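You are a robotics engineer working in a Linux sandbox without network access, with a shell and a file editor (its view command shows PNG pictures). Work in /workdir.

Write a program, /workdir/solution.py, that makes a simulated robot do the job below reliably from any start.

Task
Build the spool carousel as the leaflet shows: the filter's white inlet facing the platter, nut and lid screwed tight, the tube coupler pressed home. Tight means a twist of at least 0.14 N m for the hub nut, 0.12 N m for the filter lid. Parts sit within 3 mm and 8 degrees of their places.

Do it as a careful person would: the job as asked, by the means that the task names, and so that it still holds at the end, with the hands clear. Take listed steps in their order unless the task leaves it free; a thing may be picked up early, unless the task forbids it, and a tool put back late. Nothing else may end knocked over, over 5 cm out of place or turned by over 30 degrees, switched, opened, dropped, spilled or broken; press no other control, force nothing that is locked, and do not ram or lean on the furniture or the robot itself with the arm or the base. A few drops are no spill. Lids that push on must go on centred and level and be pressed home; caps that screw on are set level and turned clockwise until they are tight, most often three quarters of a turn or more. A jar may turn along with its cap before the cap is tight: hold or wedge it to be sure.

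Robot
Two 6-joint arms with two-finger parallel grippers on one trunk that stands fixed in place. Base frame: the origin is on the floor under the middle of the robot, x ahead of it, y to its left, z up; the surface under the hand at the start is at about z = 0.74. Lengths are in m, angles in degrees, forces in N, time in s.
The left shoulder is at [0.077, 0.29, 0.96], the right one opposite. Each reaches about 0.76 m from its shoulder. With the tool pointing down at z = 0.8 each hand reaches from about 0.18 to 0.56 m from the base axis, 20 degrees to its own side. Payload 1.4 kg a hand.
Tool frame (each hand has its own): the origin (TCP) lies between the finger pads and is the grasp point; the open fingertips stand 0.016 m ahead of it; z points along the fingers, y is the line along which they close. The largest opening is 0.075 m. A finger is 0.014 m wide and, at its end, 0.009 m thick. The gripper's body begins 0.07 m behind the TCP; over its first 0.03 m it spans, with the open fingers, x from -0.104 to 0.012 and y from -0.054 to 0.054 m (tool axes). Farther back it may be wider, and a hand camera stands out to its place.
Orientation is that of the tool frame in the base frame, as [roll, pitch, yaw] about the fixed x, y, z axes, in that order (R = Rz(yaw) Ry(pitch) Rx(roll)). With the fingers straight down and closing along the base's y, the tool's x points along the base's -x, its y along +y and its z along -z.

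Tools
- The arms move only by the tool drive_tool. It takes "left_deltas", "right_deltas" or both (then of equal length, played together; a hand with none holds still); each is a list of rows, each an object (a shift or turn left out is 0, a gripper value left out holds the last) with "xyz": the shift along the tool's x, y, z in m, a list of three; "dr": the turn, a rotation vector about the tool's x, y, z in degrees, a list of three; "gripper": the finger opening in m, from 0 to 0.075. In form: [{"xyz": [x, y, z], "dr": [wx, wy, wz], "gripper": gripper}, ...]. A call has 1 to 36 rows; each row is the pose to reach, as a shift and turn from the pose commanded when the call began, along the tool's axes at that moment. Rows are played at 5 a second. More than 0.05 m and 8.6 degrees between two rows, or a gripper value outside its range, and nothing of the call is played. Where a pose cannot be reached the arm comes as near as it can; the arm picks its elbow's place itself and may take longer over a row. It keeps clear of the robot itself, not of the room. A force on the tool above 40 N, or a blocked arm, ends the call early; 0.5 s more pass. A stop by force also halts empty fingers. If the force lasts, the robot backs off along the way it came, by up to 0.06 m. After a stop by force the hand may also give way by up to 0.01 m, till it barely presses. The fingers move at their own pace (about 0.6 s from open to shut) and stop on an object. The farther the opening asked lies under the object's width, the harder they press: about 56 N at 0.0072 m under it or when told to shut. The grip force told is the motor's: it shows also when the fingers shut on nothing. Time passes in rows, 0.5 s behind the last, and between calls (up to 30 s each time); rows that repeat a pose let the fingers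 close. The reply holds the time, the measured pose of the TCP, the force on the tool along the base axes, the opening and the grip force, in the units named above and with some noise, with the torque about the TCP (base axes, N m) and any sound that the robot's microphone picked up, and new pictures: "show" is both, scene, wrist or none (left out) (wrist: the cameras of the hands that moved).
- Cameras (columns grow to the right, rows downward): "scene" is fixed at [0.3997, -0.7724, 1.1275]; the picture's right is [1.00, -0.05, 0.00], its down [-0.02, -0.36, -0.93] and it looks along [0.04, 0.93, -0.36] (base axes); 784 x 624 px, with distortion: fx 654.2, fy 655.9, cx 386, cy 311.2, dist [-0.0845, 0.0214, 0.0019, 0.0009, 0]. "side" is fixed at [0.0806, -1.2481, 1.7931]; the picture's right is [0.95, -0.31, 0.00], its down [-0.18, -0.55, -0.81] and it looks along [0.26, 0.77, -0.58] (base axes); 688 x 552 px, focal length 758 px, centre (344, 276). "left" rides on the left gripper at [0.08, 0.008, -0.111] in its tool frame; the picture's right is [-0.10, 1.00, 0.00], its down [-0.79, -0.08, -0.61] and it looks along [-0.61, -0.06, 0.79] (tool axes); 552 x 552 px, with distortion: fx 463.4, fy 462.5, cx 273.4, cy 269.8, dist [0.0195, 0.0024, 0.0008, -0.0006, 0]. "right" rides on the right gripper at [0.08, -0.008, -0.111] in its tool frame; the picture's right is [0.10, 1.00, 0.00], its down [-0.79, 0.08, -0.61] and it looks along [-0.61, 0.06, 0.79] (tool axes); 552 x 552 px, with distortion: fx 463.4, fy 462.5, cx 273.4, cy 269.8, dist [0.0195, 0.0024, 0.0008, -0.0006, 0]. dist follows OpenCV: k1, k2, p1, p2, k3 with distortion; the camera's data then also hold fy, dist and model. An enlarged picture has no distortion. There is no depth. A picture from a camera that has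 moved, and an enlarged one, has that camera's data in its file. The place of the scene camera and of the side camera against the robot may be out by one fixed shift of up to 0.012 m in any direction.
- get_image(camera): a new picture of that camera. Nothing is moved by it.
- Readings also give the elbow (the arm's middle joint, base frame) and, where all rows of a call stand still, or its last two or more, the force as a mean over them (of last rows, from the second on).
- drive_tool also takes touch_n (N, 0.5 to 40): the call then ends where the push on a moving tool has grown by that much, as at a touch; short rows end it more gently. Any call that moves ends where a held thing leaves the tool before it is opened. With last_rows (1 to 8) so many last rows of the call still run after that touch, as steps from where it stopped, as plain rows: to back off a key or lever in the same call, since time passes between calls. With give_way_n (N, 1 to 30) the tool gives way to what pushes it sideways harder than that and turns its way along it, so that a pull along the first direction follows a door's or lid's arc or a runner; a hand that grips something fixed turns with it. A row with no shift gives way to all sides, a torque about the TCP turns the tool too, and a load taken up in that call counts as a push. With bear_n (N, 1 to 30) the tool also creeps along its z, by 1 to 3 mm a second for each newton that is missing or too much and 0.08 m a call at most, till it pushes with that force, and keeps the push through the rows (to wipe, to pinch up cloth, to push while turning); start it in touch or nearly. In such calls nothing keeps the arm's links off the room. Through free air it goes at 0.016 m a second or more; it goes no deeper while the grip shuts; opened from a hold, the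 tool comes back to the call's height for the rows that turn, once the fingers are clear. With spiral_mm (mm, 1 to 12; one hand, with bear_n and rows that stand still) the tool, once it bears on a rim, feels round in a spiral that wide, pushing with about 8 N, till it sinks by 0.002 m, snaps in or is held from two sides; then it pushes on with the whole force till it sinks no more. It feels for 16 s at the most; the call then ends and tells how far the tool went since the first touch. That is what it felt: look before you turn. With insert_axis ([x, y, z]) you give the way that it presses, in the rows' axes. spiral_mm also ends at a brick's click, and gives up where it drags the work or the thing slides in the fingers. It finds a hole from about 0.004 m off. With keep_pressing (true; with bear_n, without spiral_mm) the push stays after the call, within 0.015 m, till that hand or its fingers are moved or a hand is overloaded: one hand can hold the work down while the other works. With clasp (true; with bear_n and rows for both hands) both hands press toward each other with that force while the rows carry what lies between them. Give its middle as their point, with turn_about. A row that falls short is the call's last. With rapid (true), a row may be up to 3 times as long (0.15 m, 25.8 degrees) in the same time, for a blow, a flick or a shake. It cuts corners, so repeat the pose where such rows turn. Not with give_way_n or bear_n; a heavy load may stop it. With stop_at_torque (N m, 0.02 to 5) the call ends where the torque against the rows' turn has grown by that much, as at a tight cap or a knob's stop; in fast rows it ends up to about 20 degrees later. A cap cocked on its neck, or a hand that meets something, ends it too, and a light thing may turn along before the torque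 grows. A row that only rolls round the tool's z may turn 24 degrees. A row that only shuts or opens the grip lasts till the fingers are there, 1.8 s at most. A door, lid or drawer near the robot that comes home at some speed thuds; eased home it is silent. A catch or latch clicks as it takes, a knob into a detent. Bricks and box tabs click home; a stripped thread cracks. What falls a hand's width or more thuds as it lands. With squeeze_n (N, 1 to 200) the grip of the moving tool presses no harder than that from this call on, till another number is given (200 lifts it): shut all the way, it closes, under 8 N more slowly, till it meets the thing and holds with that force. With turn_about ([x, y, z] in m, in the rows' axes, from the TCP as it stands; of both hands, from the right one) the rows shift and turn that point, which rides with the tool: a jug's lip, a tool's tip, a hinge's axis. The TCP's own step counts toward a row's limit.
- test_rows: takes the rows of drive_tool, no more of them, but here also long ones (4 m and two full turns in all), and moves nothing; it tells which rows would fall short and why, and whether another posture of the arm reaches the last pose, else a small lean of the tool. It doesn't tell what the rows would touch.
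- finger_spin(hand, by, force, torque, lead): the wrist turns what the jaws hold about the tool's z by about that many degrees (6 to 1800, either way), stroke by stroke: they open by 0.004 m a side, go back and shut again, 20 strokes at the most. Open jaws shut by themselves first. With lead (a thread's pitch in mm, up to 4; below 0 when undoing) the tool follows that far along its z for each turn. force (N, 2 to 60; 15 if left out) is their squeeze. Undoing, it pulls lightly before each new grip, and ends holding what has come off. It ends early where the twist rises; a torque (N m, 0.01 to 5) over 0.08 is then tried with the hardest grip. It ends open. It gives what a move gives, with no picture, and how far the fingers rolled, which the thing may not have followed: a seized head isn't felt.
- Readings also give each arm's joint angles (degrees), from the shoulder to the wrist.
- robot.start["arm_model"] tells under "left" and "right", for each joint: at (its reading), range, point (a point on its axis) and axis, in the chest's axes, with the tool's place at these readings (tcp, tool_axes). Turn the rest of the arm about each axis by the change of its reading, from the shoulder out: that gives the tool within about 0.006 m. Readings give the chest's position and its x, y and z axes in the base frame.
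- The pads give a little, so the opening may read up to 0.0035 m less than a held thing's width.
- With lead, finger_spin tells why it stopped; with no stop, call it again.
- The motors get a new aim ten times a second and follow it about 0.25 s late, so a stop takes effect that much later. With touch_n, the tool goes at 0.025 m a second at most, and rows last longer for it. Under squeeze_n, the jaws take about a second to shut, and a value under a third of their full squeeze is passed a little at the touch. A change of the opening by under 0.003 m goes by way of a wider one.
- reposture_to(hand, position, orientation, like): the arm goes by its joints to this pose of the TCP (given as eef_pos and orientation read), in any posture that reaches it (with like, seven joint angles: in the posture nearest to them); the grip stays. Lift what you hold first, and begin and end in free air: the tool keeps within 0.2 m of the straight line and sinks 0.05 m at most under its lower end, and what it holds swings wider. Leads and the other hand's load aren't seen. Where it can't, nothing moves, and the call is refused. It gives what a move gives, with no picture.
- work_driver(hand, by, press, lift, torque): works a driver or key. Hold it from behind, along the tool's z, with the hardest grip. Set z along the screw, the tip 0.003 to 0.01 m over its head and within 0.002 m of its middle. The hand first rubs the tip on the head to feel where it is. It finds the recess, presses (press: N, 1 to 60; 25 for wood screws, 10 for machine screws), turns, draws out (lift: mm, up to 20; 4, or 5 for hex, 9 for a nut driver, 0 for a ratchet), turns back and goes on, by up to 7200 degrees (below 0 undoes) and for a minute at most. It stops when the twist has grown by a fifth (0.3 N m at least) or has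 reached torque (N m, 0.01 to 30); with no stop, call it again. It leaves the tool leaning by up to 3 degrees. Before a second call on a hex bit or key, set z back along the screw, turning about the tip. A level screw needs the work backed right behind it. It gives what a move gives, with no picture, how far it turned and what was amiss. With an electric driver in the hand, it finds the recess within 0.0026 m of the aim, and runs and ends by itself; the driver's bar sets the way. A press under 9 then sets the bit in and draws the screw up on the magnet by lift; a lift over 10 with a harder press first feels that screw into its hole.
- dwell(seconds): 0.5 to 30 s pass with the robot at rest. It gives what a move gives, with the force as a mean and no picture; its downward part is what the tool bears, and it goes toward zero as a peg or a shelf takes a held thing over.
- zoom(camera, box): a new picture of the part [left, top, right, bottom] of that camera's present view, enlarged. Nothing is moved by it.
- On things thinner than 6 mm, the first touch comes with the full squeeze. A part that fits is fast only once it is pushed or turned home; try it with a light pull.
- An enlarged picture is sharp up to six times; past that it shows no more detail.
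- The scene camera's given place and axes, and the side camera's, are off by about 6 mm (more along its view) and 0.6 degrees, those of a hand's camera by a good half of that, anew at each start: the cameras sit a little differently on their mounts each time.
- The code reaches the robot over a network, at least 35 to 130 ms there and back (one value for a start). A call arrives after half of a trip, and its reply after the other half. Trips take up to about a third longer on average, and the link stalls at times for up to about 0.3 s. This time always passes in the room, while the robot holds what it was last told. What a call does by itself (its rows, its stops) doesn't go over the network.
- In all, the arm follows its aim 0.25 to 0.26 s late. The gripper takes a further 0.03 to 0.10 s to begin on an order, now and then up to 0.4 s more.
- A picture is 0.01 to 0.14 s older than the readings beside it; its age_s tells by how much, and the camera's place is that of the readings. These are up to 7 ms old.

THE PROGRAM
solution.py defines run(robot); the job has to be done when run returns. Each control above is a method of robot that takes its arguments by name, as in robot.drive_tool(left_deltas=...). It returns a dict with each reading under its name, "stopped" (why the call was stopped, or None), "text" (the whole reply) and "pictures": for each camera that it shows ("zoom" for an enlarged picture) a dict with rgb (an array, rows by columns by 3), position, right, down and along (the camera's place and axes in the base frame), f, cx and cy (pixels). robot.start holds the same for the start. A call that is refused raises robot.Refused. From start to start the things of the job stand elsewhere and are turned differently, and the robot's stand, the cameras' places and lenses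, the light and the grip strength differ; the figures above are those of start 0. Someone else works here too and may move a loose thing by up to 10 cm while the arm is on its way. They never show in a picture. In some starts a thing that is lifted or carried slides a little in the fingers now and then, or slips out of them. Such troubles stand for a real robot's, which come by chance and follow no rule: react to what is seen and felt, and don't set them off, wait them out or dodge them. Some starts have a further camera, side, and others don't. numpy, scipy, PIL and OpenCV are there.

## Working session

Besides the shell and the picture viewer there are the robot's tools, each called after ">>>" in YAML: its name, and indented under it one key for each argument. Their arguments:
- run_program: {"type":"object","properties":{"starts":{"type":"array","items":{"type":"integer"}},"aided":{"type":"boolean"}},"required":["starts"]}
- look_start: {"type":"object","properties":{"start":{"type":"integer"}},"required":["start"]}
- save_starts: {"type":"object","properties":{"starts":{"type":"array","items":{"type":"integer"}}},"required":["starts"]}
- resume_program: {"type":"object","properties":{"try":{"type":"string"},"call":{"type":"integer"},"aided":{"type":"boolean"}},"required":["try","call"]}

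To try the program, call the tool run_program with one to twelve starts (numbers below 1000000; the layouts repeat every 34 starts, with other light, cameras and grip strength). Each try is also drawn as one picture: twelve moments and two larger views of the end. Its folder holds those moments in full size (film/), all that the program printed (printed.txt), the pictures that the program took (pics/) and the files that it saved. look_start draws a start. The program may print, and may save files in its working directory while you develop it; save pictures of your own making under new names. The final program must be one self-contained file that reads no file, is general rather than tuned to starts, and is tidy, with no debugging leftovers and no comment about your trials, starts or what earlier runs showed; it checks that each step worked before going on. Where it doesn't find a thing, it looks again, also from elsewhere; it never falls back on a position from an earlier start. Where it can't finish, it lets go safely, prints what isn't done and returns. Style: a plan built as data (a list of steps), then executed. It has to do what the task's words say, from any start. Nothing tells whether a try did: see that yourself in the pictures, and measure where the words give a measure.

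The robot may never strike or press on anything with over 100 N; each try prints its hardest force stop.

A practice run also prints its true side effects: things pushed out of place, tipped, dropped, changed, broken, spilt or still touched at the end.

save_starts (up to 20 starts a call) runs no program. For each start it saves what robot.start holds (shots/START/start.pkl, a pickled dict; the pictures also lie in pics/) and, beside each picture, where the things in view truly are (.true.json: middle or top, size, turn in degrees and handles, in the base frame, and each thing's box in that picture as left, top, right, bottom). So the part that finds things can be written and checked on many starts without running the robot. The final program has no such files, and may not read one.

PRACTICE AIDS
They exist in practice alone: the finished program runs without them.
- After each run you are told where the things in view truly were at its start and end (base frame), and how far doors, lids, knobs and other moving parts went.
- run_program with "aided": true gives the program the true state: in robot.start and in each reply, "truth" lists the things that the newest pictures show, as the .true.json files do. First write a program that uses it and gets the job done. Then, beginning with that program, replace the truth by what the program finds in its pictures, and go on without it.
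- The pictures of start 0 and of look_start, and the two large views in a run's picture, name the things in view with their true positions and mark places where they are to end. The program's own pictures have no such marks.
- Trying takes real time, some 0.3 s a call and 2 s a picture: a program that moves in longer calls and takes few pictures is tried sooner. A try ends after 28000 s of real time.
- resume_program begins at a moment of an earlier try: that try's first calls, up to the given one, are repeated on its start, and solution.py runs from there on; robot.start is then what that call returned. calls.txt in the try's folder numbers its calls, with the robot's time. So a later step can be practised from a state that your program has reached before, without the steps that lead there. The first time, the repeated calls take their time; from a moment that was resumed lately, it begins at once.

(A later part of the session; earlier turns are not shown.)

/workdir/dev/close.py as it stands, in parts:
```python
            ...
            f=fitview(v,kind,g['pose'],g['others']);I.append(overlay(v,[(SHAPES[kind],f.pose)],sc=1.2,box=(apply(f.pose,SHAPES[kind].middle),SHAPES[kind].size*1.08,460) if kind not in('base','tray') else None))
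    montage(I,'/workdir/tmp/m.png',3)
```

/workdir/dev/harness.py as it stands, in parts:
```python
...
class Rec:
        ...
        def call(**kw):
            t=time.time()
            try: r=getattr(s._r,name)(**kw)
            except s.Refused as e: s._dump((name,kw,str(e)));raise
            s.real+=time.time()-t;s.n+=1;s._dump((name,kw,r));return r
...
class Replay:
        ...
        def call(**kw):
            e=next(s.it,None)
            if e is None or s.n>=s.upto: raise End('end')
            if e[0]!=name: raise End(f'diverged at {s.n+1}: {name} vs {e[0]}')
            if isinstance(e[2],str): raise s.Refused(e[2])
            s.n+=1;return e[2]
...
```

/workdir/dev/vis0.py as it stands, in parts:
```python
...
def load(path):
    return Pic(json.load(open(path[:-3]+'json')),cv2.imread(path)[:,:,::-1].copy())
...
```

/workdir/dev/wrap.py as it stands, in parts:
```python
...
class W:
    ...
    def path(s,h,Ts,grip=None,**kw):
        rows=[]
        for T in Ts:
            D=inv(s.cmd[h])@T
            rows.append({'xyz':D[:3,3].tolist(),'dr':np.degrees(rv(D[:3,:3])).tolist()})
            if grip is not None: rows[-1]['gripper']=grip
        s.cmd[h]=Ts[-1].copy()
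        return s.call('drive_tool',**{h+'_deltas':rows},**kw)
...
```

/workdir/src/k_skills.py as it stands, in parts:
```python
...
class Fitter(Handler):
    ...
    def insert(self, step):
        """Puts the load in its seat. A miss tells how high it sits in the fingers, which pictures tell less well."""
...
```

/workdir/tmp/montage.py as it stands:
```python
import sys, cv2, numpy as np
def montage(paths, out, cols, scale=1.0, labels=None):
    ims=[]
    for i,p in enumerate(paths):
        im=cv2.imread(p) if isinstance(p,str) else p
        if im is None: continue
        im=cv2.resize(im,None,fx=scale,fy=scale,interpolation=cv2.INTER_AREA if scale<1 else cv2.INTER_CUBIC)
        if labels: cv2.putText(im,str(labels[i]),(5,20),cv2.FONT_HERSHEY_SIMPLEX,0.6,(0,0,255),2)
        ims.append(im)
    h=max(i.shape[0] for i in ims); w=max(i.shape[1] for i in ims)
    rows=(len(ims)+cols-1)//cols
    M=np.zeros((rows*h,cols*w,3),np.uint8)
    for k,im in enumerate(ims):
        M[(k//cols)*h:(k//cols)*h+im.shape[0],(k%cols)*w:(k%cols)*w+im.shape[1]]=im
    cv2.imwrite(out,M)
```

>>> run_program:
  starts: [0,3,7,10,14,21]

```text
start 0: the program ran to its end; ended at 561 s after 258 calls; force stops 0; side effects: none; picture: runs/020_start0/film.png
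truly, at the start (base frame, m): carousel base middle [0.362, 0.027, 0.773], turned -102.0 degrees; ball cage middle [0.361, 0.257, 0.749], turned 53.0 degrees; steel ball middle [0.437, -0.074, 0.749], turned 51.0 degrees; steel ball middle [0.62, 0.096, 0.749], turned 14.0 degrees; steel ball middle [0.427, -0.2, 0.749], turned 163.0 degrees; steel ball middle [0.508, -0.128, 0.749], turned 3.0 degrees; steel ball middle [0.46, -0.238, 0.749], turned 173.0 degrees; steel ball middle [0.452, -0.148, 0.749], turned 20.0 degrees; spool platter middle [0.613, 0.307, 0.753], turned 22.0 degrees; ball bearing middle [0.566, 0.155, 0.759], turned -90.0 degrees; hub adapter middle [0.357, -0.157, 0.751], turned -115.0 degrees; brass washer middle [0.566, 0.1, 0.757], turned -90.0 degrees; filter post middle [0.566, 0.04, 0.786], turned -90.0 degrees; filter housing middle [0.262, -0.157, 0.759], turned -51.0 degrees; felt wiper middle [0.607, -0.2, 0.749], turned -146.0 degrees; hub nut middle [0.344, -0.291, 0.746], turned -155.0 degrees
truly, at the end (base frame, m): carousel base middle [0.362, 0.027, 0.773], turned -102.0 degrees; ball cage middle [0.369, 0.06, 0.755], turned 18.0 degrees; steel ball middle [0.437, -0.074, 0.749], turned 51.0 degrees; steel ball middle [0.62, 0.096, 0.749], turned 14.0 degrees; steel ball middle [0.379, 0.101, 0.755], turned -39.0 degrees; steel ball middle [0.508, -0.128, 0.749], turned 3.0 degrees; steel ball middle [0.41, 0.073, 0.755], turned 131.0 degrees; steel ball middle [0.339, 0.089, 0.755], turned 124.0 degrees; spool platter middle [0.37, 0.06, 0.777], turned 150.0 degrees; ball bearing middle [0.369, 0.06, 0.792], turned 139.0 degrees; hub adapter middle [0.37, 0.06, 0.779], turned -89.0 degrees; brass washer middle [0.565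, 0.1, 0.757], turned -90.0 degrees; filter post middle [0.565, 0.04, 0.786], turned -90.0 degrees; filter housing middle [0.262, -0.157, 0.759], turned -51.0 degrees; felt wiper middle [0.607, -0.2, 0.749], turned -146.0 degrees; hub nut middle [0.344, -0.291, 0.746], turned -155.0 degrees
p);break
         ~~~~~~~~~~~~~^^^^^^
  File "solution.py", line 2063, in perform
    return self.inspect(step, part)
           ~~~~~~~~~~~~^^^^^^^^^^^^
  File "solution.py", line 2049, in inspect
    raise Trouble(f'the {part.kind} stands too high')
<run_path>.Trouble: the bearing stands too high

start 3: the program ran to its end; ended at 412 s after 206 calls; force stops 0; side effects: none; picture: runs/020_start3/film.png
truly, at the start (base frame, m): carousel base middle [0.368, 0.1, 0.773], turned -87.0 degrees; ball cage middle [0.292, 0.416, 0.749], turned -137.0 degrees; steel ball middle [0.528, 0.087, 0.755], turned -41.0 degrees; steel ball middle [0.55, -0.024, 0.749], turned 157.0 degrees; steel ball middle [0.444, -0.17, 0.749], turned 165.0 degrees; steel ball middle [0.419, -0.04, 0.749], turned -122.0 degrees; steel ball middle [0.259, -0.107, 0.749], turned -74.0 degrees; steel ball middle [0.482, 0.075, 0.755], turned -147.0 degrees; spool platter middle [0.47, 0.466, 0.753], turned -9.0 degrees; ball bearing middle [0.55, 0.264, 0.759], turned -90.0 degrees; hub adapter middle [0.425, -0.108, 0.751], turned 90.0 degrees; brass washer middle [0.55, 0.209, 0.757], turned -90.0 degrees; filter post middle [0.55, 0.149, 0.786], turned -90.0 degrees; filter housing middle [0.319, -0.157, 0.759], turned 33.0 degrees; felt wiper middle [0.355, -0.094, 0.749], turned -8.0 degrees; hub nut middle [0.577, -0.109, 0.746], turned 1.0 degrees
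truly, at the end (base frame, m): carousel base middle [0.368, 0.1, 0.773], turned -87.0 degrees; ball cage middle [0.366, 0.134, 0.755], turned 173.0 degrees; steel ball middle [0.341, 0.1, 0.755], turned 10.0 degrees; steel ball middle [0.383, 0.095, 0.755], turned -30.0 degrees; steel ball middle [0.324, 0.139, 0.755], turned -40.0 degrees; steel ball middle [0.392, 0.168, 0.755], turned -150.0 degrees; steel ball middle [0.408, 0.128, 0.755], turned -5.0 degrees; steel ball middle [0.349, 0.172, 0.755], turned 42.0 degrees; spool platter middle [0.47, 0.466, 0.753], turned -9.0 degrees; ball bearing middle [0.55, 0.264, 0.759], turned -90.0 degrees; hub adapter middle [0.425, -0.108, 0.751], turned 90.0 degrees; brass washer middle [0.55, 0.209, 0.757], turned -90.0 degrees; filter post middle [0.55, 0.149, 0.786], turned -90.0 degrees; filter housing middle [0.319, -0.157, 0.759], turned 33.0 degrees; felt wiper middle [0.355, -0.094, 0.749], turned -8.0 degrees; hub nut middle [0.577, -0.109, 0.746], turned 1.0 degrees
step);break
         ~~~~~~~~~~~~~^^^^^^
  File "solution.py", line 2063, in perform
    return self.inspect(step, part)
           ~~~~~~~~~~~~^^^^^^^^^^^^
  File "solution.py", line 2049, in inspect
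    raise Trouble(f'the {part.kind} stands too high')
<run_path>.Trouble: the ball stands too high

start 7: the program ran to its end; ended at 386 s after 203 calls; force stops 0; side effects: none; picture: runs/020_start7/film.png
truly, at the start (base frame, m): carousel base middle [0.311, 0.026, 0.773], turned -83.0 degrees; ball cage middle [0.297, 0.376, 0.749], turned -113.0 degrees; steel ball middle [0.586, 0.131, 0.749], turned -24.0 degrees; steel ball middle [0.574, -0.046, 0.749], turned -71.0 degrees; steel ball middle [0.571, 0.071, 0.749], turned 22.0 degrees; steel ball middle [0.357, -0.225, 0.749], turned -150.0 degrees; steel ball middle [0.433, -0.231, 0.749], turned 146.0 degrees; steel ball middle [0.424, -0.019, 0.749], turned -170.0 degrees; spool platter middle [0.486, 0.322, 0.753], turned 48.0 degrees; ball bearing middle [0.516, 0.155, 0.759], turned -90.0 degrees; hub adapter middle [0.244, -0.136, 0.751], turned -87.0 degrees; brass washer middle [0.516, 0.1, 0.757], turned -90.0 degrees; filter post middle [0.516, 0.04, 0.786], turned -90.0 degrees; filter housing middle [0.433, -0.285, 0.759], turned 140.0 degrees; felt wiper middle [0.356, 0.26, 0.75], turned 179.0 degrees; hub nut middle [0.333, -0.143, 0.746], turned 178.0 degrees
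truly, at the end (base frame, m): carousel base middle [0.311, 0.026, 0.773], turned -83.0 degrees; ball cage middle [0.306, 0.06, 0.755], turned -173.0 degrees; steel ball middle [0.28, 0.093, 0.755], turned -54.0 degrees; steel ball middle [0.291, 0.022, 0.755], turned -31.0 degrees; steel ball middle [0.265, 0.055, 0.755], turned -160.0 degrees; steel ball middle [0.33, 0.026, 0.755], turned -174.0 degrees; steel ball middle [0.322, 0.099, 0.755], turned 122.0 degrees; steel ball middle [0.347, 0.066, 0.755], turned -166.0 degrees; spool platter middle [0.486, 0.322, 0.753], turned 48.0 degrees; ball bearing middle [0.516, 0.155, 0.759], turned -90.0 degrees; hub adapter middle [0.244, -0.136, 0.751], turned -87.0 degrees; brass washer middle [0.516, 0.1, 0.757], turned -90.0 degrees; filter post middle [0.516, 0.04, 0.786], turned -90.0 degrees; filter housing middle [0.433, -0.285, 0.759], turned 140.0 degrees; felt wiper middle [0.356, 0.26, 0.75], turned 179.0 degrees; hub nut middle [0.333, -0.143, 0.746], turned 178.0 degrees
step);break
         ~~~~~~~~~~~~~^^^^^^
  File "solution.py", line 2063, in perform
    return self.inspect(step, part)
           ~~~~~~~~~~~~^^^^^^^^^^^^
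  File "solution.py", line 2049, in inspect
    raise Trouble(f'the {part.kind} stands too high')
<run_path>.Trouble: the ball stands too high

start 10: the program ran to its end; ended at 655 s after 367 calls; force stops 0; side effects: st cup is still touched; picture: runs/020_start10/film.png
truly, at the start (base frame, m): carousel base middle [0.315, 0.081, 0.773], turned -90.0 degrees; ball cage middle [0.297, 0.373, 0.749], turned 137.0 degrees; steel ball middle [0.564, 0.096, 0.749], turned -91.0 degrees; steel ball middle [0.207, 0.123, 0.749], turned 139.0 degrees; steel ball middle [0.317, -0.084, 0.749], turned -128.0 degrees; steel ball middle [0.533, -0.12, 0.749], turned 139.0 degrees; steel ball middle [0.365, -0.254, 0.749], turned 76.0 degrees; steel ball middle [0.37, 0.219, 0.749], turned 126.0 degrees; spool platter middle [0.462, 0.341, 0.753], turned -90.0 degrees; ball bearing middle [0.516, 0.205, 0.759], turned -90.0 degrees; hub adapter middle [0.317, -0.166, 0.751], turned -6.0 degrees; brass washer middle [0.516, 0.15, 0.757], turned -90.0 degrees; filter post middle [0.516, 0.09, 0.786], turned -90.0 degrees; filter housing middle [0.234, -0.168, 0.759], turned -175.0 degrees; felt wiper middle [0.379, -0.202, 0.749], turned 112.0 degrees; hub nut middle [0.242, -0.102, 0.746], turned -27.0 degrees
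truly, at the end (base frame, m): carousel base middle [0.315, 0.081, 0.773], turned -90.0 degrees; ball cage middle [0.315, 0.115, 0.755], turned 80.0 degrees; steel ball middle [0.308, 0.074, 0.755], turned 129.0 degrees; steel ball middle [0.323, 0.157, 0.755], turned 129.0 degrees; steel ball middle [0.354, 0.129, 0.755], turned -140.0 degrees; steel ball middle [0.275, 0.101, 0.755], turned -143.0 degrees; steel ball middle [0.284, 0.143, 0.755], turned 153.0 degrees; steel ball middle [0.347, 0.088, 0.755], turned 92.0 degrees; spool platter middle [0.315, 0.115, 0.778], turned -126.0 degrees; ball bearing middle [0.315, 0.115, 0.787], turned -117.0 degrees; hub adapter middle [0.315, 0.115, 0.78], turned 21.0 degrees; brass washer middle [0.315, 0.115, 0.792], turned -167.0 degrees; filter post middle [0.315, -0.005, 0.786], turned -180.0 degrees; filter housing middle [0.316, -0.002, 0.831], turned -90.0 degrees; felt wiper middle [0.379, -0.202, 0.749], turned 112.0 degrees; hub nut middle [0.242, -0.102, 0.746], turned -27.0 degrees

    if self.peck(step, T):
       ~~~~~~~~~^^^^^^^^^
  File "solution.py", line 1997, in peck
    self.press(T, step.press)
    ~~~~~~~~~~^^^^^^^^^^^^^^^
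  File "solution.py", line 1977, in press
    raise Trouble(f'nothing bears the {load.part.kind}')
<run_path>.Trouble: nothing bears the housing

start 14: the program ran to its end; ended at 401 s after 194 calls; force stops 0; side effects: none; picture: runs/020_start14/film.png
truly, at the start (base frame, m): carousel base middle [0.341, 0.077, 0.773], turned -93.0 degrees; ball cage middle [0.372, 0.423, 0.749], turned -88.0 degrees; steel ball middle [0.332, -0.161, 0.749], turned 151.0 degrees; steel ball middle [0.332, -0.115, 0.749], turned -170.0 degrees; steel ball middle [0.541, -0.148, 0.749], turned -19.0 degrees; steel ball middle [0.627, 0.072, 0.749], turned -159.0 degrees; steel ball middle [0.554, -0.034, 0.755], turned 43.0 degrees; steel ball middle [0.574, -0.08, 0.749], turned 121.0 degrees; spool platter middle [0.538, 0.385, 0.753], turned -7.0 degrees; ball bearing middle [0.566, 0.205, 0.759], turned -90.0 degrees; hub adapter middle [0.418, -0.172, 0.751], turned 31.0 degrees; brass washer middle [0.566, 0.15, 0.757], turned -90.0 degrees; filter post middle [0.566, 0.09, 0.786], turned -90.0 degrees; filter housing middle [0.335, -0.222, 0.759], turned 110.0 degrees; felt wiper middle [0.368, -0.105, 0.749], turned 0.0 degrees; hub nut middle [0.47, -0.097, 0.746], turned 44.0 degrees
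truly, at the end (base frame, m): carousel base middle [0.341, 0.077, 0.773], turned -93.0 degrees; ball cage middle [0.343, 0.111, 0.755], turned -142.0 degrees; steel ball middle [0.376, 0.136, 0.755], turned 88.0 degrees; steel ball middle [0.381, 0.095, 0.755], turned -98.0 degrees; steel ball middle [0.337, 0.152, 0.755], turned -149.0 degrees; steel ball middle [0.627, 0.072, 0.749], turned -159.0 degrees; steel ball middle [0.309, 0.086, 0.755], turned 46.0 degrees; steel ball middle [0.305, 0.127, 0.755], turned 0.0 degrees; spool platter middle [0.538, 0.385, 0.753], turned -7.0 degrees; ball bearing middle [0.566, 0.205, 0.759], turned -90.0 degrees; hub adapter middle [0.418, -0.172, 0.751], turned 31.0 degrees; brass washer middle [0.566, 0.15, 0.757], turned -90.0 degrees; filter post middle [0.566, 0.09, 0.786], turned -90.0 degrees; filter housing middle [0.335, -0.222, 0.759], turned 110.0 degrees; felt wiper middle [0.368, -0.105, 0.749], turned 0.0 degrees; hub nut middle [0.47, -0.097, 0.746], turned 44.0 degrees
reak
         ~~~~~~~~~~~~~^^^^^^
  File "solution.py", line 2058, in perform
    self.fetch(step.kind, self.seat(step))
    ~~~~~~~~~~^^^^^^^^^^^^^^^^^^^^^^^^^^^^
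  File "solution.py", line 1895, in fetch
    raise Trouble(f'the {kind} is out of reach')
<run_path>.Trouble: the ball is out of reach

start 21: the program ran to its end; ended at 651 s after 377 calls; force stops 0; side effects: st cup is still touched; picture: runs/020_start21/film.png
truly, at the start (base frame, m): carousel base middle [0.342, 0.011, 0.773], turned -94.0 degrees; ball cage middle [0.32, 0.256, 0.749], turned 5.0 degrees; steel ball middle [0.47, 0.25, 0.749], turned 47.0 degrees; steel ball middle [0.413, 0.195, 0.749], turned -95.0 degrees; steel ball middle [0.424, -0.088, 0.749], turned -89.0 degrees; steel ball middle [0.449, -0.257, 0.749], turned 59.0 degrees; steel ball middle [0.311, -0.237, 0.749], turned -147.0 degrees; steel ball middle [0.483, 0.185, 0.749], turned 88.0 degrees; spool platter middle [0.556, 0.369, 0.753], turned -64.0 degrees; ball bearing middle [0.609, 0.068, 0.759], turned -95.0 degrees; hub adapter middle [0.363, -0.167, 0.751], turned -90.0 degrees; brass washer middle [0.605, 0.014, 0.757], turned -95.0 degrees; filter post middle [0.6, -0.046, 0.786], turned -95.0 degrees; filter housing middle [0.295, -0.302, 0.759], turned 170.0 degrees; felt wiper middle [0.534, -0.247, 0.749], turned 49.0 degrees; hub nut middle [0.271, -0.176, 0.746], turned -93.0 degrees
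truly, at the end (base frame, m): carousel base middle [0.342, 0.011, 0.773], turned -94.0 degrees; ball cage middle [0.344, 0.044, 0.755], turned -25.0 degrees; steel ball middle [0.378, 0.069, 0.755], turned 53.0 degrees; steel ball middle [0.383, 0.027, 0.755], turned -119.0 degrees; steel ball middle [0.34, 0.087, 0.755], turned -15.0 degrees; steel ball middle [0.349, 0.002, 0.755], turned 17.0 degrees; steel ball middle [0.306, 0.062, 0.755], turned -50.0 degrees; steel ball middle [0.31, 0.02, 0.755], turned 18.0 degrees; spool platter middle [0.345, 0.044, 0.778], turned -71.0 degrees; ball bearing middle [0.345, 0.044, 0.787], turned -118.0 degrees; hub adapter middle [0.345, 0.045, 0.78], turned -62.0 degrees; brass washer middle [0.344, 0.045, 0.792], turned -84.0 degrees; filter post middle [0.337, -0.076, 0.786], turned -4.0 degrees; filter housing middle [0.337, -0.072, 0.831], turned -93.0 degrees; felt wiper middle [0.534, -0.247, 0.749], turned 49.0 degrees; hub nut middle [0.271, -0.176, 0.746], turned -93.0 degrees

    if self.peck(step, T):
       ~~~~~~~~~^^^^^^^^^
  File "solution.py", line 1997, in peck
    self.press(T, step.press)
    ~~~~~~~~~~^^^^^^^^^^^^^^^
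  File "solution.py", line 1977, in press
    raise Trouble(f'nothing bears the {load.part.kind}')
<run_path>.Trouble: nothing bears the housing
```

```bash
cd /workdir && for s in 0 3 7 10 14 21; do echo == $s; grep -E "TROUBLE" runs/020_start$s/log.txt; done; grep -E "CHECKPOINT|TROUBLE|check|found|ball (left|right)|measure ball" runs/020_start0/log.txt | sed -n '16,75p' | cut -c1-120
```

```text
== 0
[138] TROUBLE the ball was not where it had been seen
[143] TROUBLE the ball was not where it had been seen
[148] TROUBLE the ball was not where it had been seen
[154] TROUBLE the ball was not where it had been seen
[159] TROUBLE the ball was not where it had been seen
[164] TROUBLE the ball was not where it had been seen
[170] TROUBLE the ball was not where it had been seen
[175] TROUBLE the ball was not where it had been seen
[180] TROUBLE the ball was not where it had been seen
[258] TROUBLE the bearing stands too high
== 3
[206] TROUBLE the ball stands too high
== 7
[203] TROUBLE the ball stands too high
== 10
[367] TROUBLE nothing bears the housing
== 14
[93] TROUBLE the ball was not where it had been seen
[194] TROUBLE the ball is out of reach
== 21
[116] TROUBLE the ball was not where it had been seen
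[377] TROUBLE nothing bears the housing
[38] found ball 0.97 [ 422.38 -199.76  740.  ] 
[38] found ball 0.97 [ 458.21 -239.89  740.  ] 
[38] found ball 0.96 [617.51  92.47 740.  ] 
[38] found ball 0.95 [ 447.33 -147.99  740.  ] 
[39] CHECKPOINT step 0 t 140.2 real 230
[58]   check 0.90 0.99 929 (0.5 -0.2 0.4 | 0.0 -0.1 -0.1)
[60] CHECKPOINT step 1 t 171.9 real 287
[60] ball right 2.73 at 460 -240 761 yaw 0 pitch -10 
[63]   measure ball 0.94 1.00 40 (0.6 2.6 -0.4 | 0.0 0.0 0.5)
[66]   measure ball 1.00 1.00 40 (0.4 0.1 -0.1 | -0.0 0.0 -0.0)
[86]   check 0.71 1.00 40 (-0.5 -0.5 -0.0 | 0.9 -0.9 -0.0)
[88] CHECKPOINT step 2 t 215.4 real 355
[88] ball right 2.91 at 424 -199 762 yaw -10 pitch -15 
[90]   measure ball 0.96 1.00 40 (1.7 2.6 -0.7 | 0.0 0.0 0.2)
[93]   measure ball 1.00 1.00 40 (0.3 0.3 -0.0 | 0.0 -0.0 0.0)
[108]   check 0.87 1.00 40 (-0.2 0.3 -0.5 | -0.5 -0.4 -0.0)
[110] CHECKPOINT step 3 t 250.0 real 406
[110] ball right 2.34 at 449 -148 761 yaw 20 pitch -5 
[112]   measure ball 0.34 1.00 40 (-1.3 4.5 -0.1 | 0.0 0.0 0.0)
[115]   measure ball 0.97 1.00 40 (2.3 -1.9 -0.5 | 0.0 0.0 5.9)
[131]   check 1.00 1.00 40 (0.4 0.5 -1.1 | -1.0 0.7 0.3)
[133] CHECKPOINT step 4 t 287.0 real 454
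[133] ball right 2.57 at 432 -75 761 yaw 30 pitch -5 
[135]   measure ball 0.25 1.00 40 (-1.1 4.5 -0.0 | 0.0 0.0 -0.0)
[138] found ball 0.83 [433.75 -74.99 740.  ] 
[138] TROUBLE the ball was not where it had been seen
[138] ball right 2.57 at 435 -75 761 yaw 30 pitch -5 
[140]   measure ball 0.24 1.00 40 (-1.9 3.8 0.0 | 0.0 0.0 -0.0)
[143] found ball 0.9 [433.75 -74.99 740.  ] 
[143] TROUBLE the ball was not where it had been seen
[143] ball right 2.57 at 435 -75 761 yaw 30 pitch -5 
[145]   measure ball 0.25 1.00 40 (-1.1 4.0 -0.0 | 0.0 0.0 -0.0)
[148] found ball 0.85 [433.75 -74.99 740.  ] 
[148] TROUBLE the ball was not where it had been seen
[149] CHECKPOINT step 5 t 334.2 real 502
[149] ball right 2.61 at 435 -75 761 yaw 30 pitch -5 
[151]   measure ball 0.28 1.00 40 (-1.1 4.2 -0.1 | 0.0 0.0 0.0)
[154] found ball 0.88 [433.75 -74.99 740.  ] 
[154] TROUBLE the ball was not where it had been seen
[154] ball right 2.61 at 435 -75 761 yaw 30 pitch -5 
[156]   measure ball 0.26 1.00 40 (-1.2 4.6 -0.0 | 0.0 0.0 -0.0)
[159] found ball 0.9 [433.76 -74.99 740.  ] 
[159] TROUBLE the ball was not where it had been seen
[159] ball right 2.61 at 435 -75 761 yaw 30 pitch -5 
[161]   measure ball 0.26 1.00 40 (-1.4 4.5 -0.0 | 0.0 -0.0 -0.0)
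[164] found ball 0.89 [433.76 -74.99 740.  ] 
[164] TROUBLE the ball was not where it had been seen
[165] CHECKPOINT step 6 t 381.1 real 553
[165] ball right 2.30 at 435 -75 761 yaw 30 pitch -5 
[167]   measure ball 0.21 1.00 40 (-1.0 4.2 0.0 | 0.0 0.0 -0.0)
[170] found ball 0.88 [433.75 -74.99 740.  ] 
[170] TROUBLE the ball was not where it had been seen
[170] ball right 2.30 at 435 -75 761 yaw 30 pitch -5 
[172]   measure ball 0.20 1.00 40 (-0.6 5.4 0.0 | -0.0 0.0 -0.0)
[175] found ball 0.85 [433.76 -74.99 740.  ] 
[175] TROUBLE the ball was not where it had been seen
[175] ball right 2.30 at 435 -75 761 yaw 30 pitch -5 
[177]   measure ball 0.30 1.00 40 (-1.1 3.8 0.1 | 0.0 0.0 0.0)
[180] found ball 0.85 [432.51 -74.99 740.  ] 
[180] TROUBLE the ball was not where it had been seen
```

```bash
cd /workdir && grep -h -E "  check|^\[[0-9]+\] [a-z]+ (left|right) [0-9]" runs/020_start*/log.txt | awk '/check/{print k, $0; next}{k=$2}' | sort -s -k1,1 | cut -c1-90
```

```text
adapter [231]   check 0.95 0.99 147 (0.7 0.1 -0.9 | 1.7 -0.8 -1.0)
adapter [259]   check 0.94 0.99 143 (-0.0 0.2 -0.7 | 0.1 -0.1 -0.9)
adapter [277]   check 0.93 0.99 147 (-0.4 0.4 -0.7 | 0.0 -0.2 -1.5)
ball [86]   check 0.71 1.00 40 (-0.5 -0.5 -0.0 | 0.9 -0.9 -0.0)
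ball [108]   check 0.87 1.00 40 (-0.2 0.3 -0.5 | -0.5 -0.4 -0.0)
ball [131]   check 1.00 1.00 40 (0.4 0.5 -1.1 | -1.0 0.7 0.3)
ball [87]   check 0.88 1.00 40 (-0.7 -0.4 -0.2 | 0.8 -1.3 0.0)
ball [112]   check 0.76 1.00 40 (-0.5 -0.6 -1.0 | 1.1 -1.0 0.2)
ball [134]   check 0.70 1.00 40 (-0.4 -0.4 0.7 | 0.7 -0.8 0.1)
ball [161]   check 0.80 1.00 40 (0.5 0.8 -0.7 | -1.1 1.1 3.4)
ball [185]   check 0.72 1.00 40 (-0.8 0.6 -0.1 | -1.2 -1.4 0.0)
ball [212]   check 1.00 1.00 40 (-0.1 0.1 -1.0 | -0.1 -0.2 0.0)
ball [84]   check 0.97 1.00 37 (0.4 0.8 -0.9 | -1.6 0.6 -1.3)
ball [114]   check 0.90 1.00 40 (0.4 -0.2 -0.5 | 0.3 0.7 0.0)
ball [141]   check 0.97 1.00 40 (-0.1 -0.5 -0.7 | 0.9 -0.2 0.0)
ball [166]   check 1.00 1.00 39 (-0.4 -1.0 -1.1 | 1.8 -0.8 -0.0)
ball [192]   check 1.00 1.00 40 (-0.7 0.5 -0.8 | -0.9 -1.3 -0.1)
ball [84]   check 0.97 1.00 40 (0.6 -0.3 -0.9 | 0.6 1.1 -0.0)
ball [108]   check 0.92 1.00 40 (0.6 0.5 -0.7 | -0.9 1.1 -0.1)
ball [139]   check 0.93 1.00 40 (-0.3 0.8 -0.8 | -1.5 -0.5 0.2)
ball [165]   check 0.70 1.00 40 (0.8 0.2 -1.1 | -0.3 1.5 0.1)
ball [189]   check 0.95 1.00 40 (-0.3 0.2 -1.1 | -0.3 -0.5 -0.0)
ball [212]   check 0.97 1.00 40 (0.9 0.1 -0.9 | -0.1 1.7 0.0)
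ball [80]   check 0.70 1.00 40 (-0.3 0.6 1.5 | -1.1 -0.5 -0.0)
ball [104]   check 0.95 1.00 40 (1.2 -0.0 -0.8 | 0.0 2.2 0.3)
ball [129]   check 0.85 1.00 40 (-0.2 -0.5 -0.8 | 0.8 -0.3 0.1)
ball [152]   check 0.80 1.00 40 (-0.4 -0.6 -1.1 | 1.1 -0.8 -0.1)
ball [176]   check 0.65 1.00 40 (-0.7 0.3 -0.1 | -0.6 -1.3 -0.1)
ball [205]   check 0.97 1.00 40 (-0.2 0.5 8.3 | -0.9 -0.4 -0.0)
ball [81]   check 0.95 1.00 40 (1.1 0.5 -0.9 | -0.9 2.1 0.2)
ball [105]   check 0.78 1.00 37 (0.1 0.2 -1.8 | -0.4 0.1 -0.2)
ball [130]   check 0.77 1.00 40 (0.4 0.4 -1.6 | -0.6 0.7 -0.1)
ball [155]   check 0.75 1.00 40 (0.0 -0.4 -1.5 | 0.7 0.0 0.1)
ball [178]   check 0.80 1.00 40 (0.3 0.3 0.2 | -0.5 0.5 -0.1)
ball [202]   check 0.68 1.00 40 (-1.2 0.8 6.2 | -1.5 -2.1 -0.1)
bearing [257]   check 0.99 0.97 112 (0.2 0.1 4.3 | 2.9 -1.0 -0.3)
bearing [282]   check 0.97 0.97 89 (0.2 -0.2 -0.3 | -0.0 -0.4 -0.1)
bearing [302]   check 0.83 0.95 87 (-0.2 0.1 -0.2 | 1.1 1.0 -0.0)
cage [58]   check 0.90 0.99 929 (0.5 -0.2 0.4 | 0.0 -0.1 -0.1)
cage [61]   check 0.89 0.98 862 (-0.0 -0.2 0.2 | -0.0 0.1 -0.0)
cage [58]   check 0.83 0.98 859 (-0.4 0.2 0.5 | 0.1 -0.4 0.0)
cage [59]   check 0.88 0.98 869 (-0.3 -0.2 0.2 | 0.2 0.0 -0.1)
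cage [58]   check 0.83 0.98 843 (-0.2 0.2 0.4 | 0.0 -0.1 -0.1)
cage [58]   check 0.84 0.99 862 (-0.3 0.3 0.3 | -0.0 -0.1 -0.1)
platter [207]   check 0.93 0.97 403 (0.1 0.6 -1.4 | 2.4 -0.4 2.6)
platter [234]   check 0.93 0.98 398 (-0.4 -0.2 0.0 | 0.0 0.1 3.0)
platter [250]   check 0.90 0.98 358 (0.5 0.2 -0.4 | -0.1 0.1 -1.6)
post [342]   check 0.96 0.94 71 (0.0 -0.1 -1.6 | 0.8 -0.1 0.2)
post [354]   check 0.98 0.97 72 (-0.2 -0.6 1.2 | 1.1 0.1 1.3)
washer [314]   check 0.87 0.95 48 (-0.2 -0.2 0.0 | 0.4 2.2 -0.0)
washer [324]   check 0.81 0.88 45 (0.2 -0.3 -0.2 | 0.2 -0.7 -0.1)
```

```bash
cd /workdir && export OMP_NUM_THREADS=1 && cat > dev/mm.py <<'E'
"""mm.py run:call[:pat] ... -> montage"""
import sys,glob,cv2;sys.path.insert(0,'/workdir/tmp')
from montage import montage
F=[]
for a in sys.argv[1:]:
    r,c,*p=a.split(':');r=r.replace('s','_start')
    for n in c.split(','): F+=sorted(glob.glob(f'/workdir/runs/{r}/dbg/{int(n):04d}*{p[0] if p else ""}*'))
I=[cv2.resize(cv2.imread(f),(552,552)) for f in F];n=len(I);c=2 if n<=4 else 3 if n<=9 else 4 if n<=16 else 6
montage(I,'/workdir/tmp/m.png',c,min(1,1400/552/c));print(n)
E
python3 dev/mm.py 020s0:63,112,115,135,86,257,258 020s3:205 020s7:202
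```

```text
9
```

View /workdir/tmp/m.png

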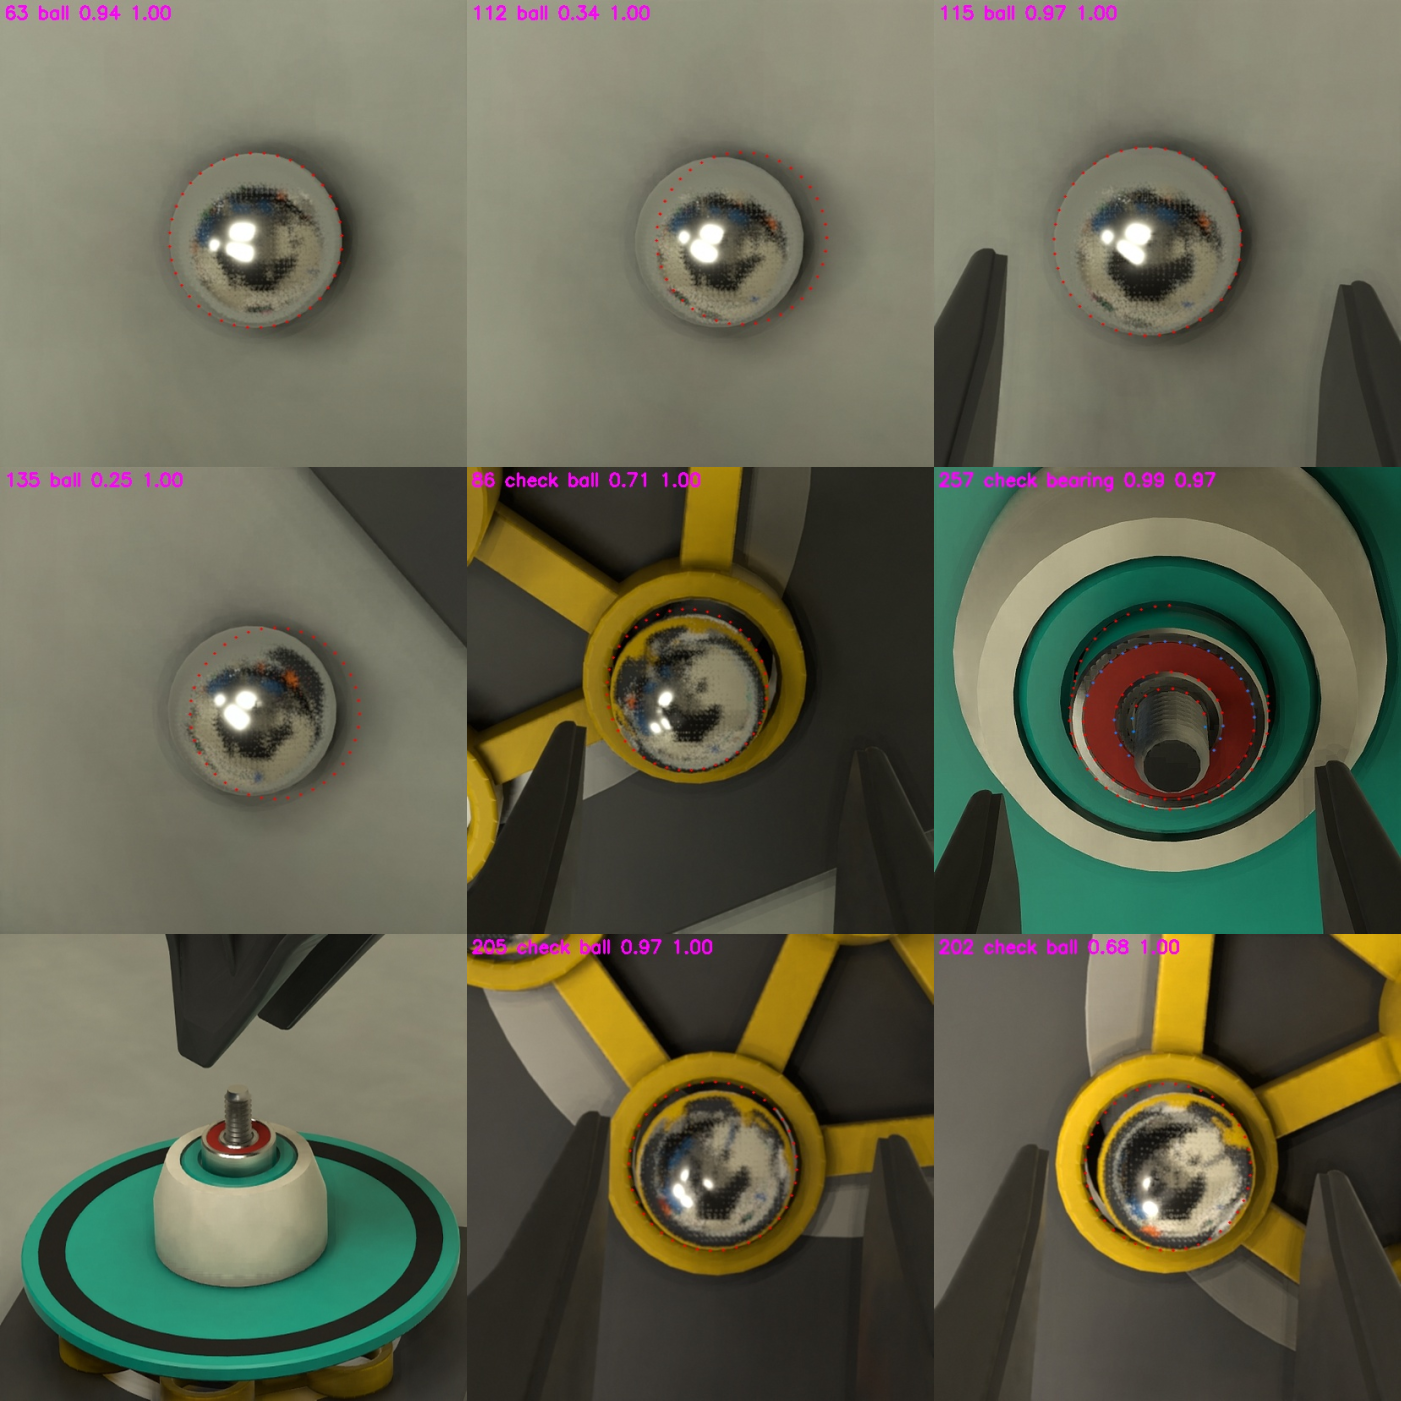

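```bash
cd /workdir && for s in 10 21; do awk '/CHECKPOINT step 12/{f=1} f' runs/020_start$s/log.txt | grep -v "File\|~~\|measure\|grasp" | head -62 | cut -c1-130; done
```

```text
[317] CHECKPOINT step 12 t 579.0 real 796
[317] post left 0.67 at 511 75 821 yaw -2 pitch 10 
[323]   down [-0.45  0.6  -0.31]
[324]   shut 11.2 23.3 [-0.05  0.51 -2.22]
[325]   put 0.51 at 310 -11 862 yaw -91 pitch 10
[327]   held 0.75 72 (1.1 0.6 -0.0 | -0.2 -0.1 -0.1)
[327]   base 0.89 179 (0.9 -0.6 -0.8 | -0.0 0.0 0.1) z -0.1
[327]   close 0.94 359 (-0.0 -0.0 -0.2 | -0.1 -0.0 0.0)
[328]   settled [ 0.64 -0.79 25.4 ]
[330]   held 0.86 60 (1.1 0.1 -0.1 | -0.1 0.0 0.0)
[330]   base 0.93 169 (-0.6 -0.0 0.3 | 0.0 0.0 0.0) z -0.0
[330]   close 0.96 335 (0.0 -0.0 -0.1 | -0.0 0.0 0.0)
[330]   before [ 0.56 -0.75 25.15]
[332]   sunk to 14: [-0.19 -0.17 13.78] [-1.1 -0.5  1.6] 
[333]   sunk to 0: [ 0.05 -0.02 -0.44] [0.  0.4 1.4] 
[334]   press 3 [-0.63  0.28 -1.35] [ 1.  -0.7  2.7] 
[335]   press 7 [-1.   -0.2  -1.48] [ 0.8 -2.5  4.2] 
[336]   press 11 [-1.76  0.73 -2.72] [-2.3  2.3 10.1] 
[337]   press 15 [-1.98  0.37 -2.75] [ 1.8 -4.4 14.5] 
[338]   press 15 [-2.28  0.64 -3.16] [-1.3  1.4 15.3] 
[339]   press 0 [-0.46 -0.2  -1.06] [-2.8  2.6  1.5] 
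[341]   base 0.90 152 (0.2 -0.1 0.4 | 0.0 -0.1 -0.0) z 0.3
[342]   check 0.96 0.94 71 (0.0 -0.1 -1.6 | 0.8 -0.1 0.2)
[344] CHECKPOINT step 13 t 617.4 real 859
[344] housing right 0.26 at 223 -174 773 yaw 20 pitch -10 
[351]   down [-0.04  0.03 -0.33]
[352]   shut 31.1 25.6 [ 0.27 -0.07 -0.22]
[353]   put 0.22 at 310 -12 881 yaw -251 pitch -10
[355]   held 0.86 164 (1.6 0.4 -0.1 | -0.1 0.1 0.5)
[355]   base 0.80 184 (-0.4 0.5 -0.1 | 0.1 -0.1 0.1) z 0.3
[355]   close 0.86 339 (-0.0 0.1 0.1 | -0.1 0.0 -0.0)
[358]   settled [-0.07  0.12 18.05]
[360]   held 0.83 165 (1.3 0.4 -0.5 | -0.1 0.1 0.1)
[360]   base 0.82 194 (1.5 -1.2 -0.6 | 0.0 -0.0 -0.1) z -0.2
[360]   close 0.72 343 (-0.1 -0.1 0.3 | 0.0 0.1 -0.0)
[360]   before [-1.35  1.19 17.94]
[362]   sunk to 8: [-0.27 -0.28  7.24] [-0.9  0.   2.3] 
[363]   sunk to 0: [-0.41 -0.24  0.04] [0.2 0.1 1.9] 
[364]   press 3 [-0.47  0.14 -1.92] [-3.4 -4.   3.7] 
[365]   press 7 [-0.32  1.11 -2.6 ] [1.5 3.8 6.4] 
[366]   press 11 [-0.45  1.49 -3.56] [-0.6  1.1 10.9] 
[367]   press 15 [-0.48  1.86 -4.79] [-2.1 -3.  14.2] 
[367] TROUBLE nothing bears the housing
[367] Traceback (most recent call last):
    try: bench.perform(step);break
    self.insert(step)
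    if self.peck(step, T):
    self.press(T, step.press)
    raise Trouble(f'nothing bears the {load.part.kind}')
<run_path>.Trouble: nothing bears the housing

[327] CHECKPOINT step 12 t 575.6 real 776
[327] post right 5.34 at 590 -46 821 yaw -4 pitch 35 
[335]   down [-0.21 -0.12  0.34]
[336]   shut 11.0 22.2 [-1.16 -0.85 -1.11]
[337]   put 3.06 at 327 -84 863 yaw 86 pitch 30
[339]   held 0.87 69 (-0.6 1.2 0.4 | 0.2 0.1 -0.8)
[339]   base 0.86 127 (0.4 -0.4 -1.2 | -0.1 0.1 0.0) z -1.0
[339]   close 0.88 252 (-0.1 -0.0 0.1 | 0.0 0.0 0.0)
[340]   settled [-0.46 -0.11 25.9 ]
[342]   held 0.87 70 (-0.6 1.4 0.3 | 0.3 0.1 -0.6)
[342]   base 0.91 171 (-0.6 0.2 0.2 | 0.0 -0.1 0.2) z -0.8
[342]   close 0.90 344 (-0.0 0.1 0.1 | 0.1 0.0 0.0)
[342]   before [-0.35 -0.37 25.66]
[344]   sunk to 14: [-0.19 -0.13 15.5 ] [-0.8 -0.7  2.5] 
[345]   sunk to 0: [0.1  0.62 0.2 ] [ 1.  -0.6  1.7] 
[346]   press 3 [-0.33  0.15 -0.5 ] [ 0.  -0.1  1.3] 
[347]   press 7 [-0.37 -0.92 -1.28] [2.8 2.1 6.1] 
[348]   press 11 [-0.95 -1.41 -2.18] [-2.   0.1 12.1] 
[349]   press 15 [-2.48 -1.99 -2.74] [ 1.5  0.6 14.5] 
[350]   press 15 [-2.83 -2.01 -2.99] [ 1.1  0.3 14.9] 
[351]   press 0 [-0.18  0.95 -0.67] [-2.3 -1.6  2.5] 
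[353]   base 0.79 161 (1.8 0.7 1.3 | 0.1 -0.3 -0.1) z 0.6
[354]   check 0.98 0.97 72 (-0.2 -0.6 1.2 | 1.1 0.1 1.3)
[356] CHECKPOINT step 13 t 619.0 real 838
[356] housing right 0.11 at 283 -304 772 yaw -13 pitch -5 
[362]   down [0.47 0.4  0.69]
[363]   shut 30.7 24.5 [0.74 0.46 0.95]
[364]   put 0.10 at 329 -76 882 yaw 86 pitch -5
[366]   held 0.79 171 (0.9 0.9 -0.3 | 0.1 0.1 0.3)
[366]   base 0.88 193 (-0.9 -0.6 -0.6 | -0.2 0.2 -0.1) z -0.0
[366]   close 0.89 379 (-0.1 0.1 0.1 | 0.0 0.0 0.0)
[367]   settled [ 0.66  0.61 18.68]
[369]   held 0.78 184 (0.7 1.1 -0.5 | 0.1 0.1 0.0)
[369]   base 0.73 187 (-0.6 0.3 -0.6 | 0.0 0.0 0.1) z -0.6
[369]   close 0.76 352 (-0.1 -0.0 -0.0 | -0.1 -0.0 0.0)
[369]   before [ 1.08  0.09 18.98]
[371]   sunk to 8: [ 0.57 -0.38  8.49] [0.  0.1 1.5] 
[372]   sunk to 0: [ 0.28 -0.21 -0.02] [ 0.7 -1.   0.9] 
[373]   press 3 [-0.12  0.98 -1.2 ] [-0.7 -1.2  1. ] 
[374]   press 7 [-0.55  0.4  -1.92] [0.5 1.1 4.6] 
[375]   press 11 [-0.76  0.33 -2.92] [ 4.1  2.1 10.6] 
[376]   press 15 [-0.91  0.08 -3.8 ] [ 2.1  2.8 14.6] 
[377]   press 15 [-0.71 -0.17 -4.08] [-0.1 -0.1 14.7] 
[377] TROUBLE nothing bears the housing
[377] Traceback (most recent call last):
    try: bench.perform(step);break
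    self.insert(step)
    if self.peck(step, T):
    self.press(T, step.press)
    raise Trouble(f'nothing bears the {load.part.kind}')
<run_path>.Trouble: nothing bears the housing
```

```bash
cd /workdir && cat dev/fake.py dev/t2.py dev/t3.py | head -50; ls shots/14 shots/14/pics; python3 - <<'E'
import json
for s in (14,0,1,2):
  names=set()
  for c in ('scene','side','left','right'):
    try: th=json.load(open(f'/workdir/shots/{s}/pics/000_{c}.true.json'))['things']
    except Exception as e: continue
    names|={t['name'] for t in th}
  print(s,names)
E
```

```text
"""a kinematic stand-in for the robot: catches coding errors before a real try"""
import numpy as np,pickle,copy
from scipy.spatial.transform import Rotation as Rot
def run(robot):
    r=_R[0]=Rec(robot);a=Arm(r,'left',1);a.anchor();out={}
    q0=a.chain.inverse(tool_pose([.38,.13,.90],-20*DEG,5*DEG));sg=np.array([1,1,-1,1,1,1]);f=lambda v:' '.join('%5.2f'%x for x in v/DEG)
    a.follow(sweep(a,a.pose,a.true.forward(q0),.04))
    T0=a.chain.forward(q0);d=unit(np.array([1,-1,-.6]))
    for s,n in ((.04,36),(.09,24),(.19,12),(.45,6),(3,1)):
        a.drive([a.chain.inverse(shifted(T0,-d*.012))]*2);a.drive([q0]*2);x=0
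        for k in range(7):
            a.drive([a.chain.inverse(shifted(T0,d*(x+(i+1)*s*MM))) for i in range(n)]+[a.chain.inverse(shifted(T0,d*(x+n*s*MM)))]*2);x+=n*s*MM
            l=a.command-a.q;b=a.q.copy();a.take(r.dwell(seconds=.5));log(s,'lag',f(l),'| dwell',f(a.q-b))
def run(robot):
    bench,first=begin(robot);checkpoint(bench,0);out=[]
    todo=[t for t in bench.things if t.kind not in('leaflet','ball')]+bench.all('ball')[:2]
    for arm in bench.arms[::-1]:
        for t in todo:
            if (t.middle[1]<0)!=(arm.name=='right'): continue
            pts=[(t.middle,t.shape.size+.012)]
            if t.kind=='base': pts=[(apply(t.pose,[0,0,.035]),.06),(apply(t.pose,[.12,0,.012]),.035)]
            if t.kind=='tray': pts=[(apply(t.pose,[x,.0,.01]),.06) for x in(-.09,.03)]
            for p,r in pts:
                P=viewpoints(arm,p,bench.room(arm),(.17,.21,.26))
                if not len(P): continue
                d=(P@arm.camera)[:,:3,3]-p;u=unit(d);ch=[np.argmin(np.linalg.norm(d,axis=1)*10+abs(u[:,2]-.85))]
                while len(ch)<4: ch.append((np.linalg.norm(u[:,None]-u[ch],axis=2).min(1)-2*np.linalg.norm(d,axis=1)).argmax())
                for T in P[ch]:
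                    with suppress(Trouble):
                        bench.go(arm,T,WIDE_OPEN,show=False);v=arm.zoom(p,r);out.append((t.kind,bench.things.index(t),v.source[0],v.place,v.tool,arm.white))
    pickle.dump((out,[(t.kind,t.pose) for t in bench.things]),open('close.pkl','wb'))
shots/14:
pics
start.pkl

shots/14/pics:
000_left.json
000_left.png
000_left.true.json
000_right.json
000_right.png
000_right.true.json
000_scene.json
000_scene.png
000_scene.true.json
000_side.json
000_side.png
000_side.true.json
14 {'hub nut', 'filter post', 'ball cage', 'ball bearing', 'hub adapter', 'carousel base', 'felt wiper', 'steel ball', 'brass washer', 'spool platter', 'filter housing'}
0 {'hub nut', 'filter post', 'ball cage', 'ball bearing', 'hub adapter', 'carousel base', 'felt wiper', 'steel ball', 'brass washer', 'spool platter', 'filter housing'}
1 {'hub nut', 'filter post', 'ball cage', 'ball bearing', 'hub adapter', 'carousel base', 'felt wiper', 'steel ball', 'brass washer', 'spool platter', 'filter housing'}
2 {'hub nut', 'filter post', 'ball cage', 'ball bearing', 'hub adapter', 'carousel base', 'felt wiper', 'steel ball', 'brass washer', 'spool platter', 'filter housing'}
```

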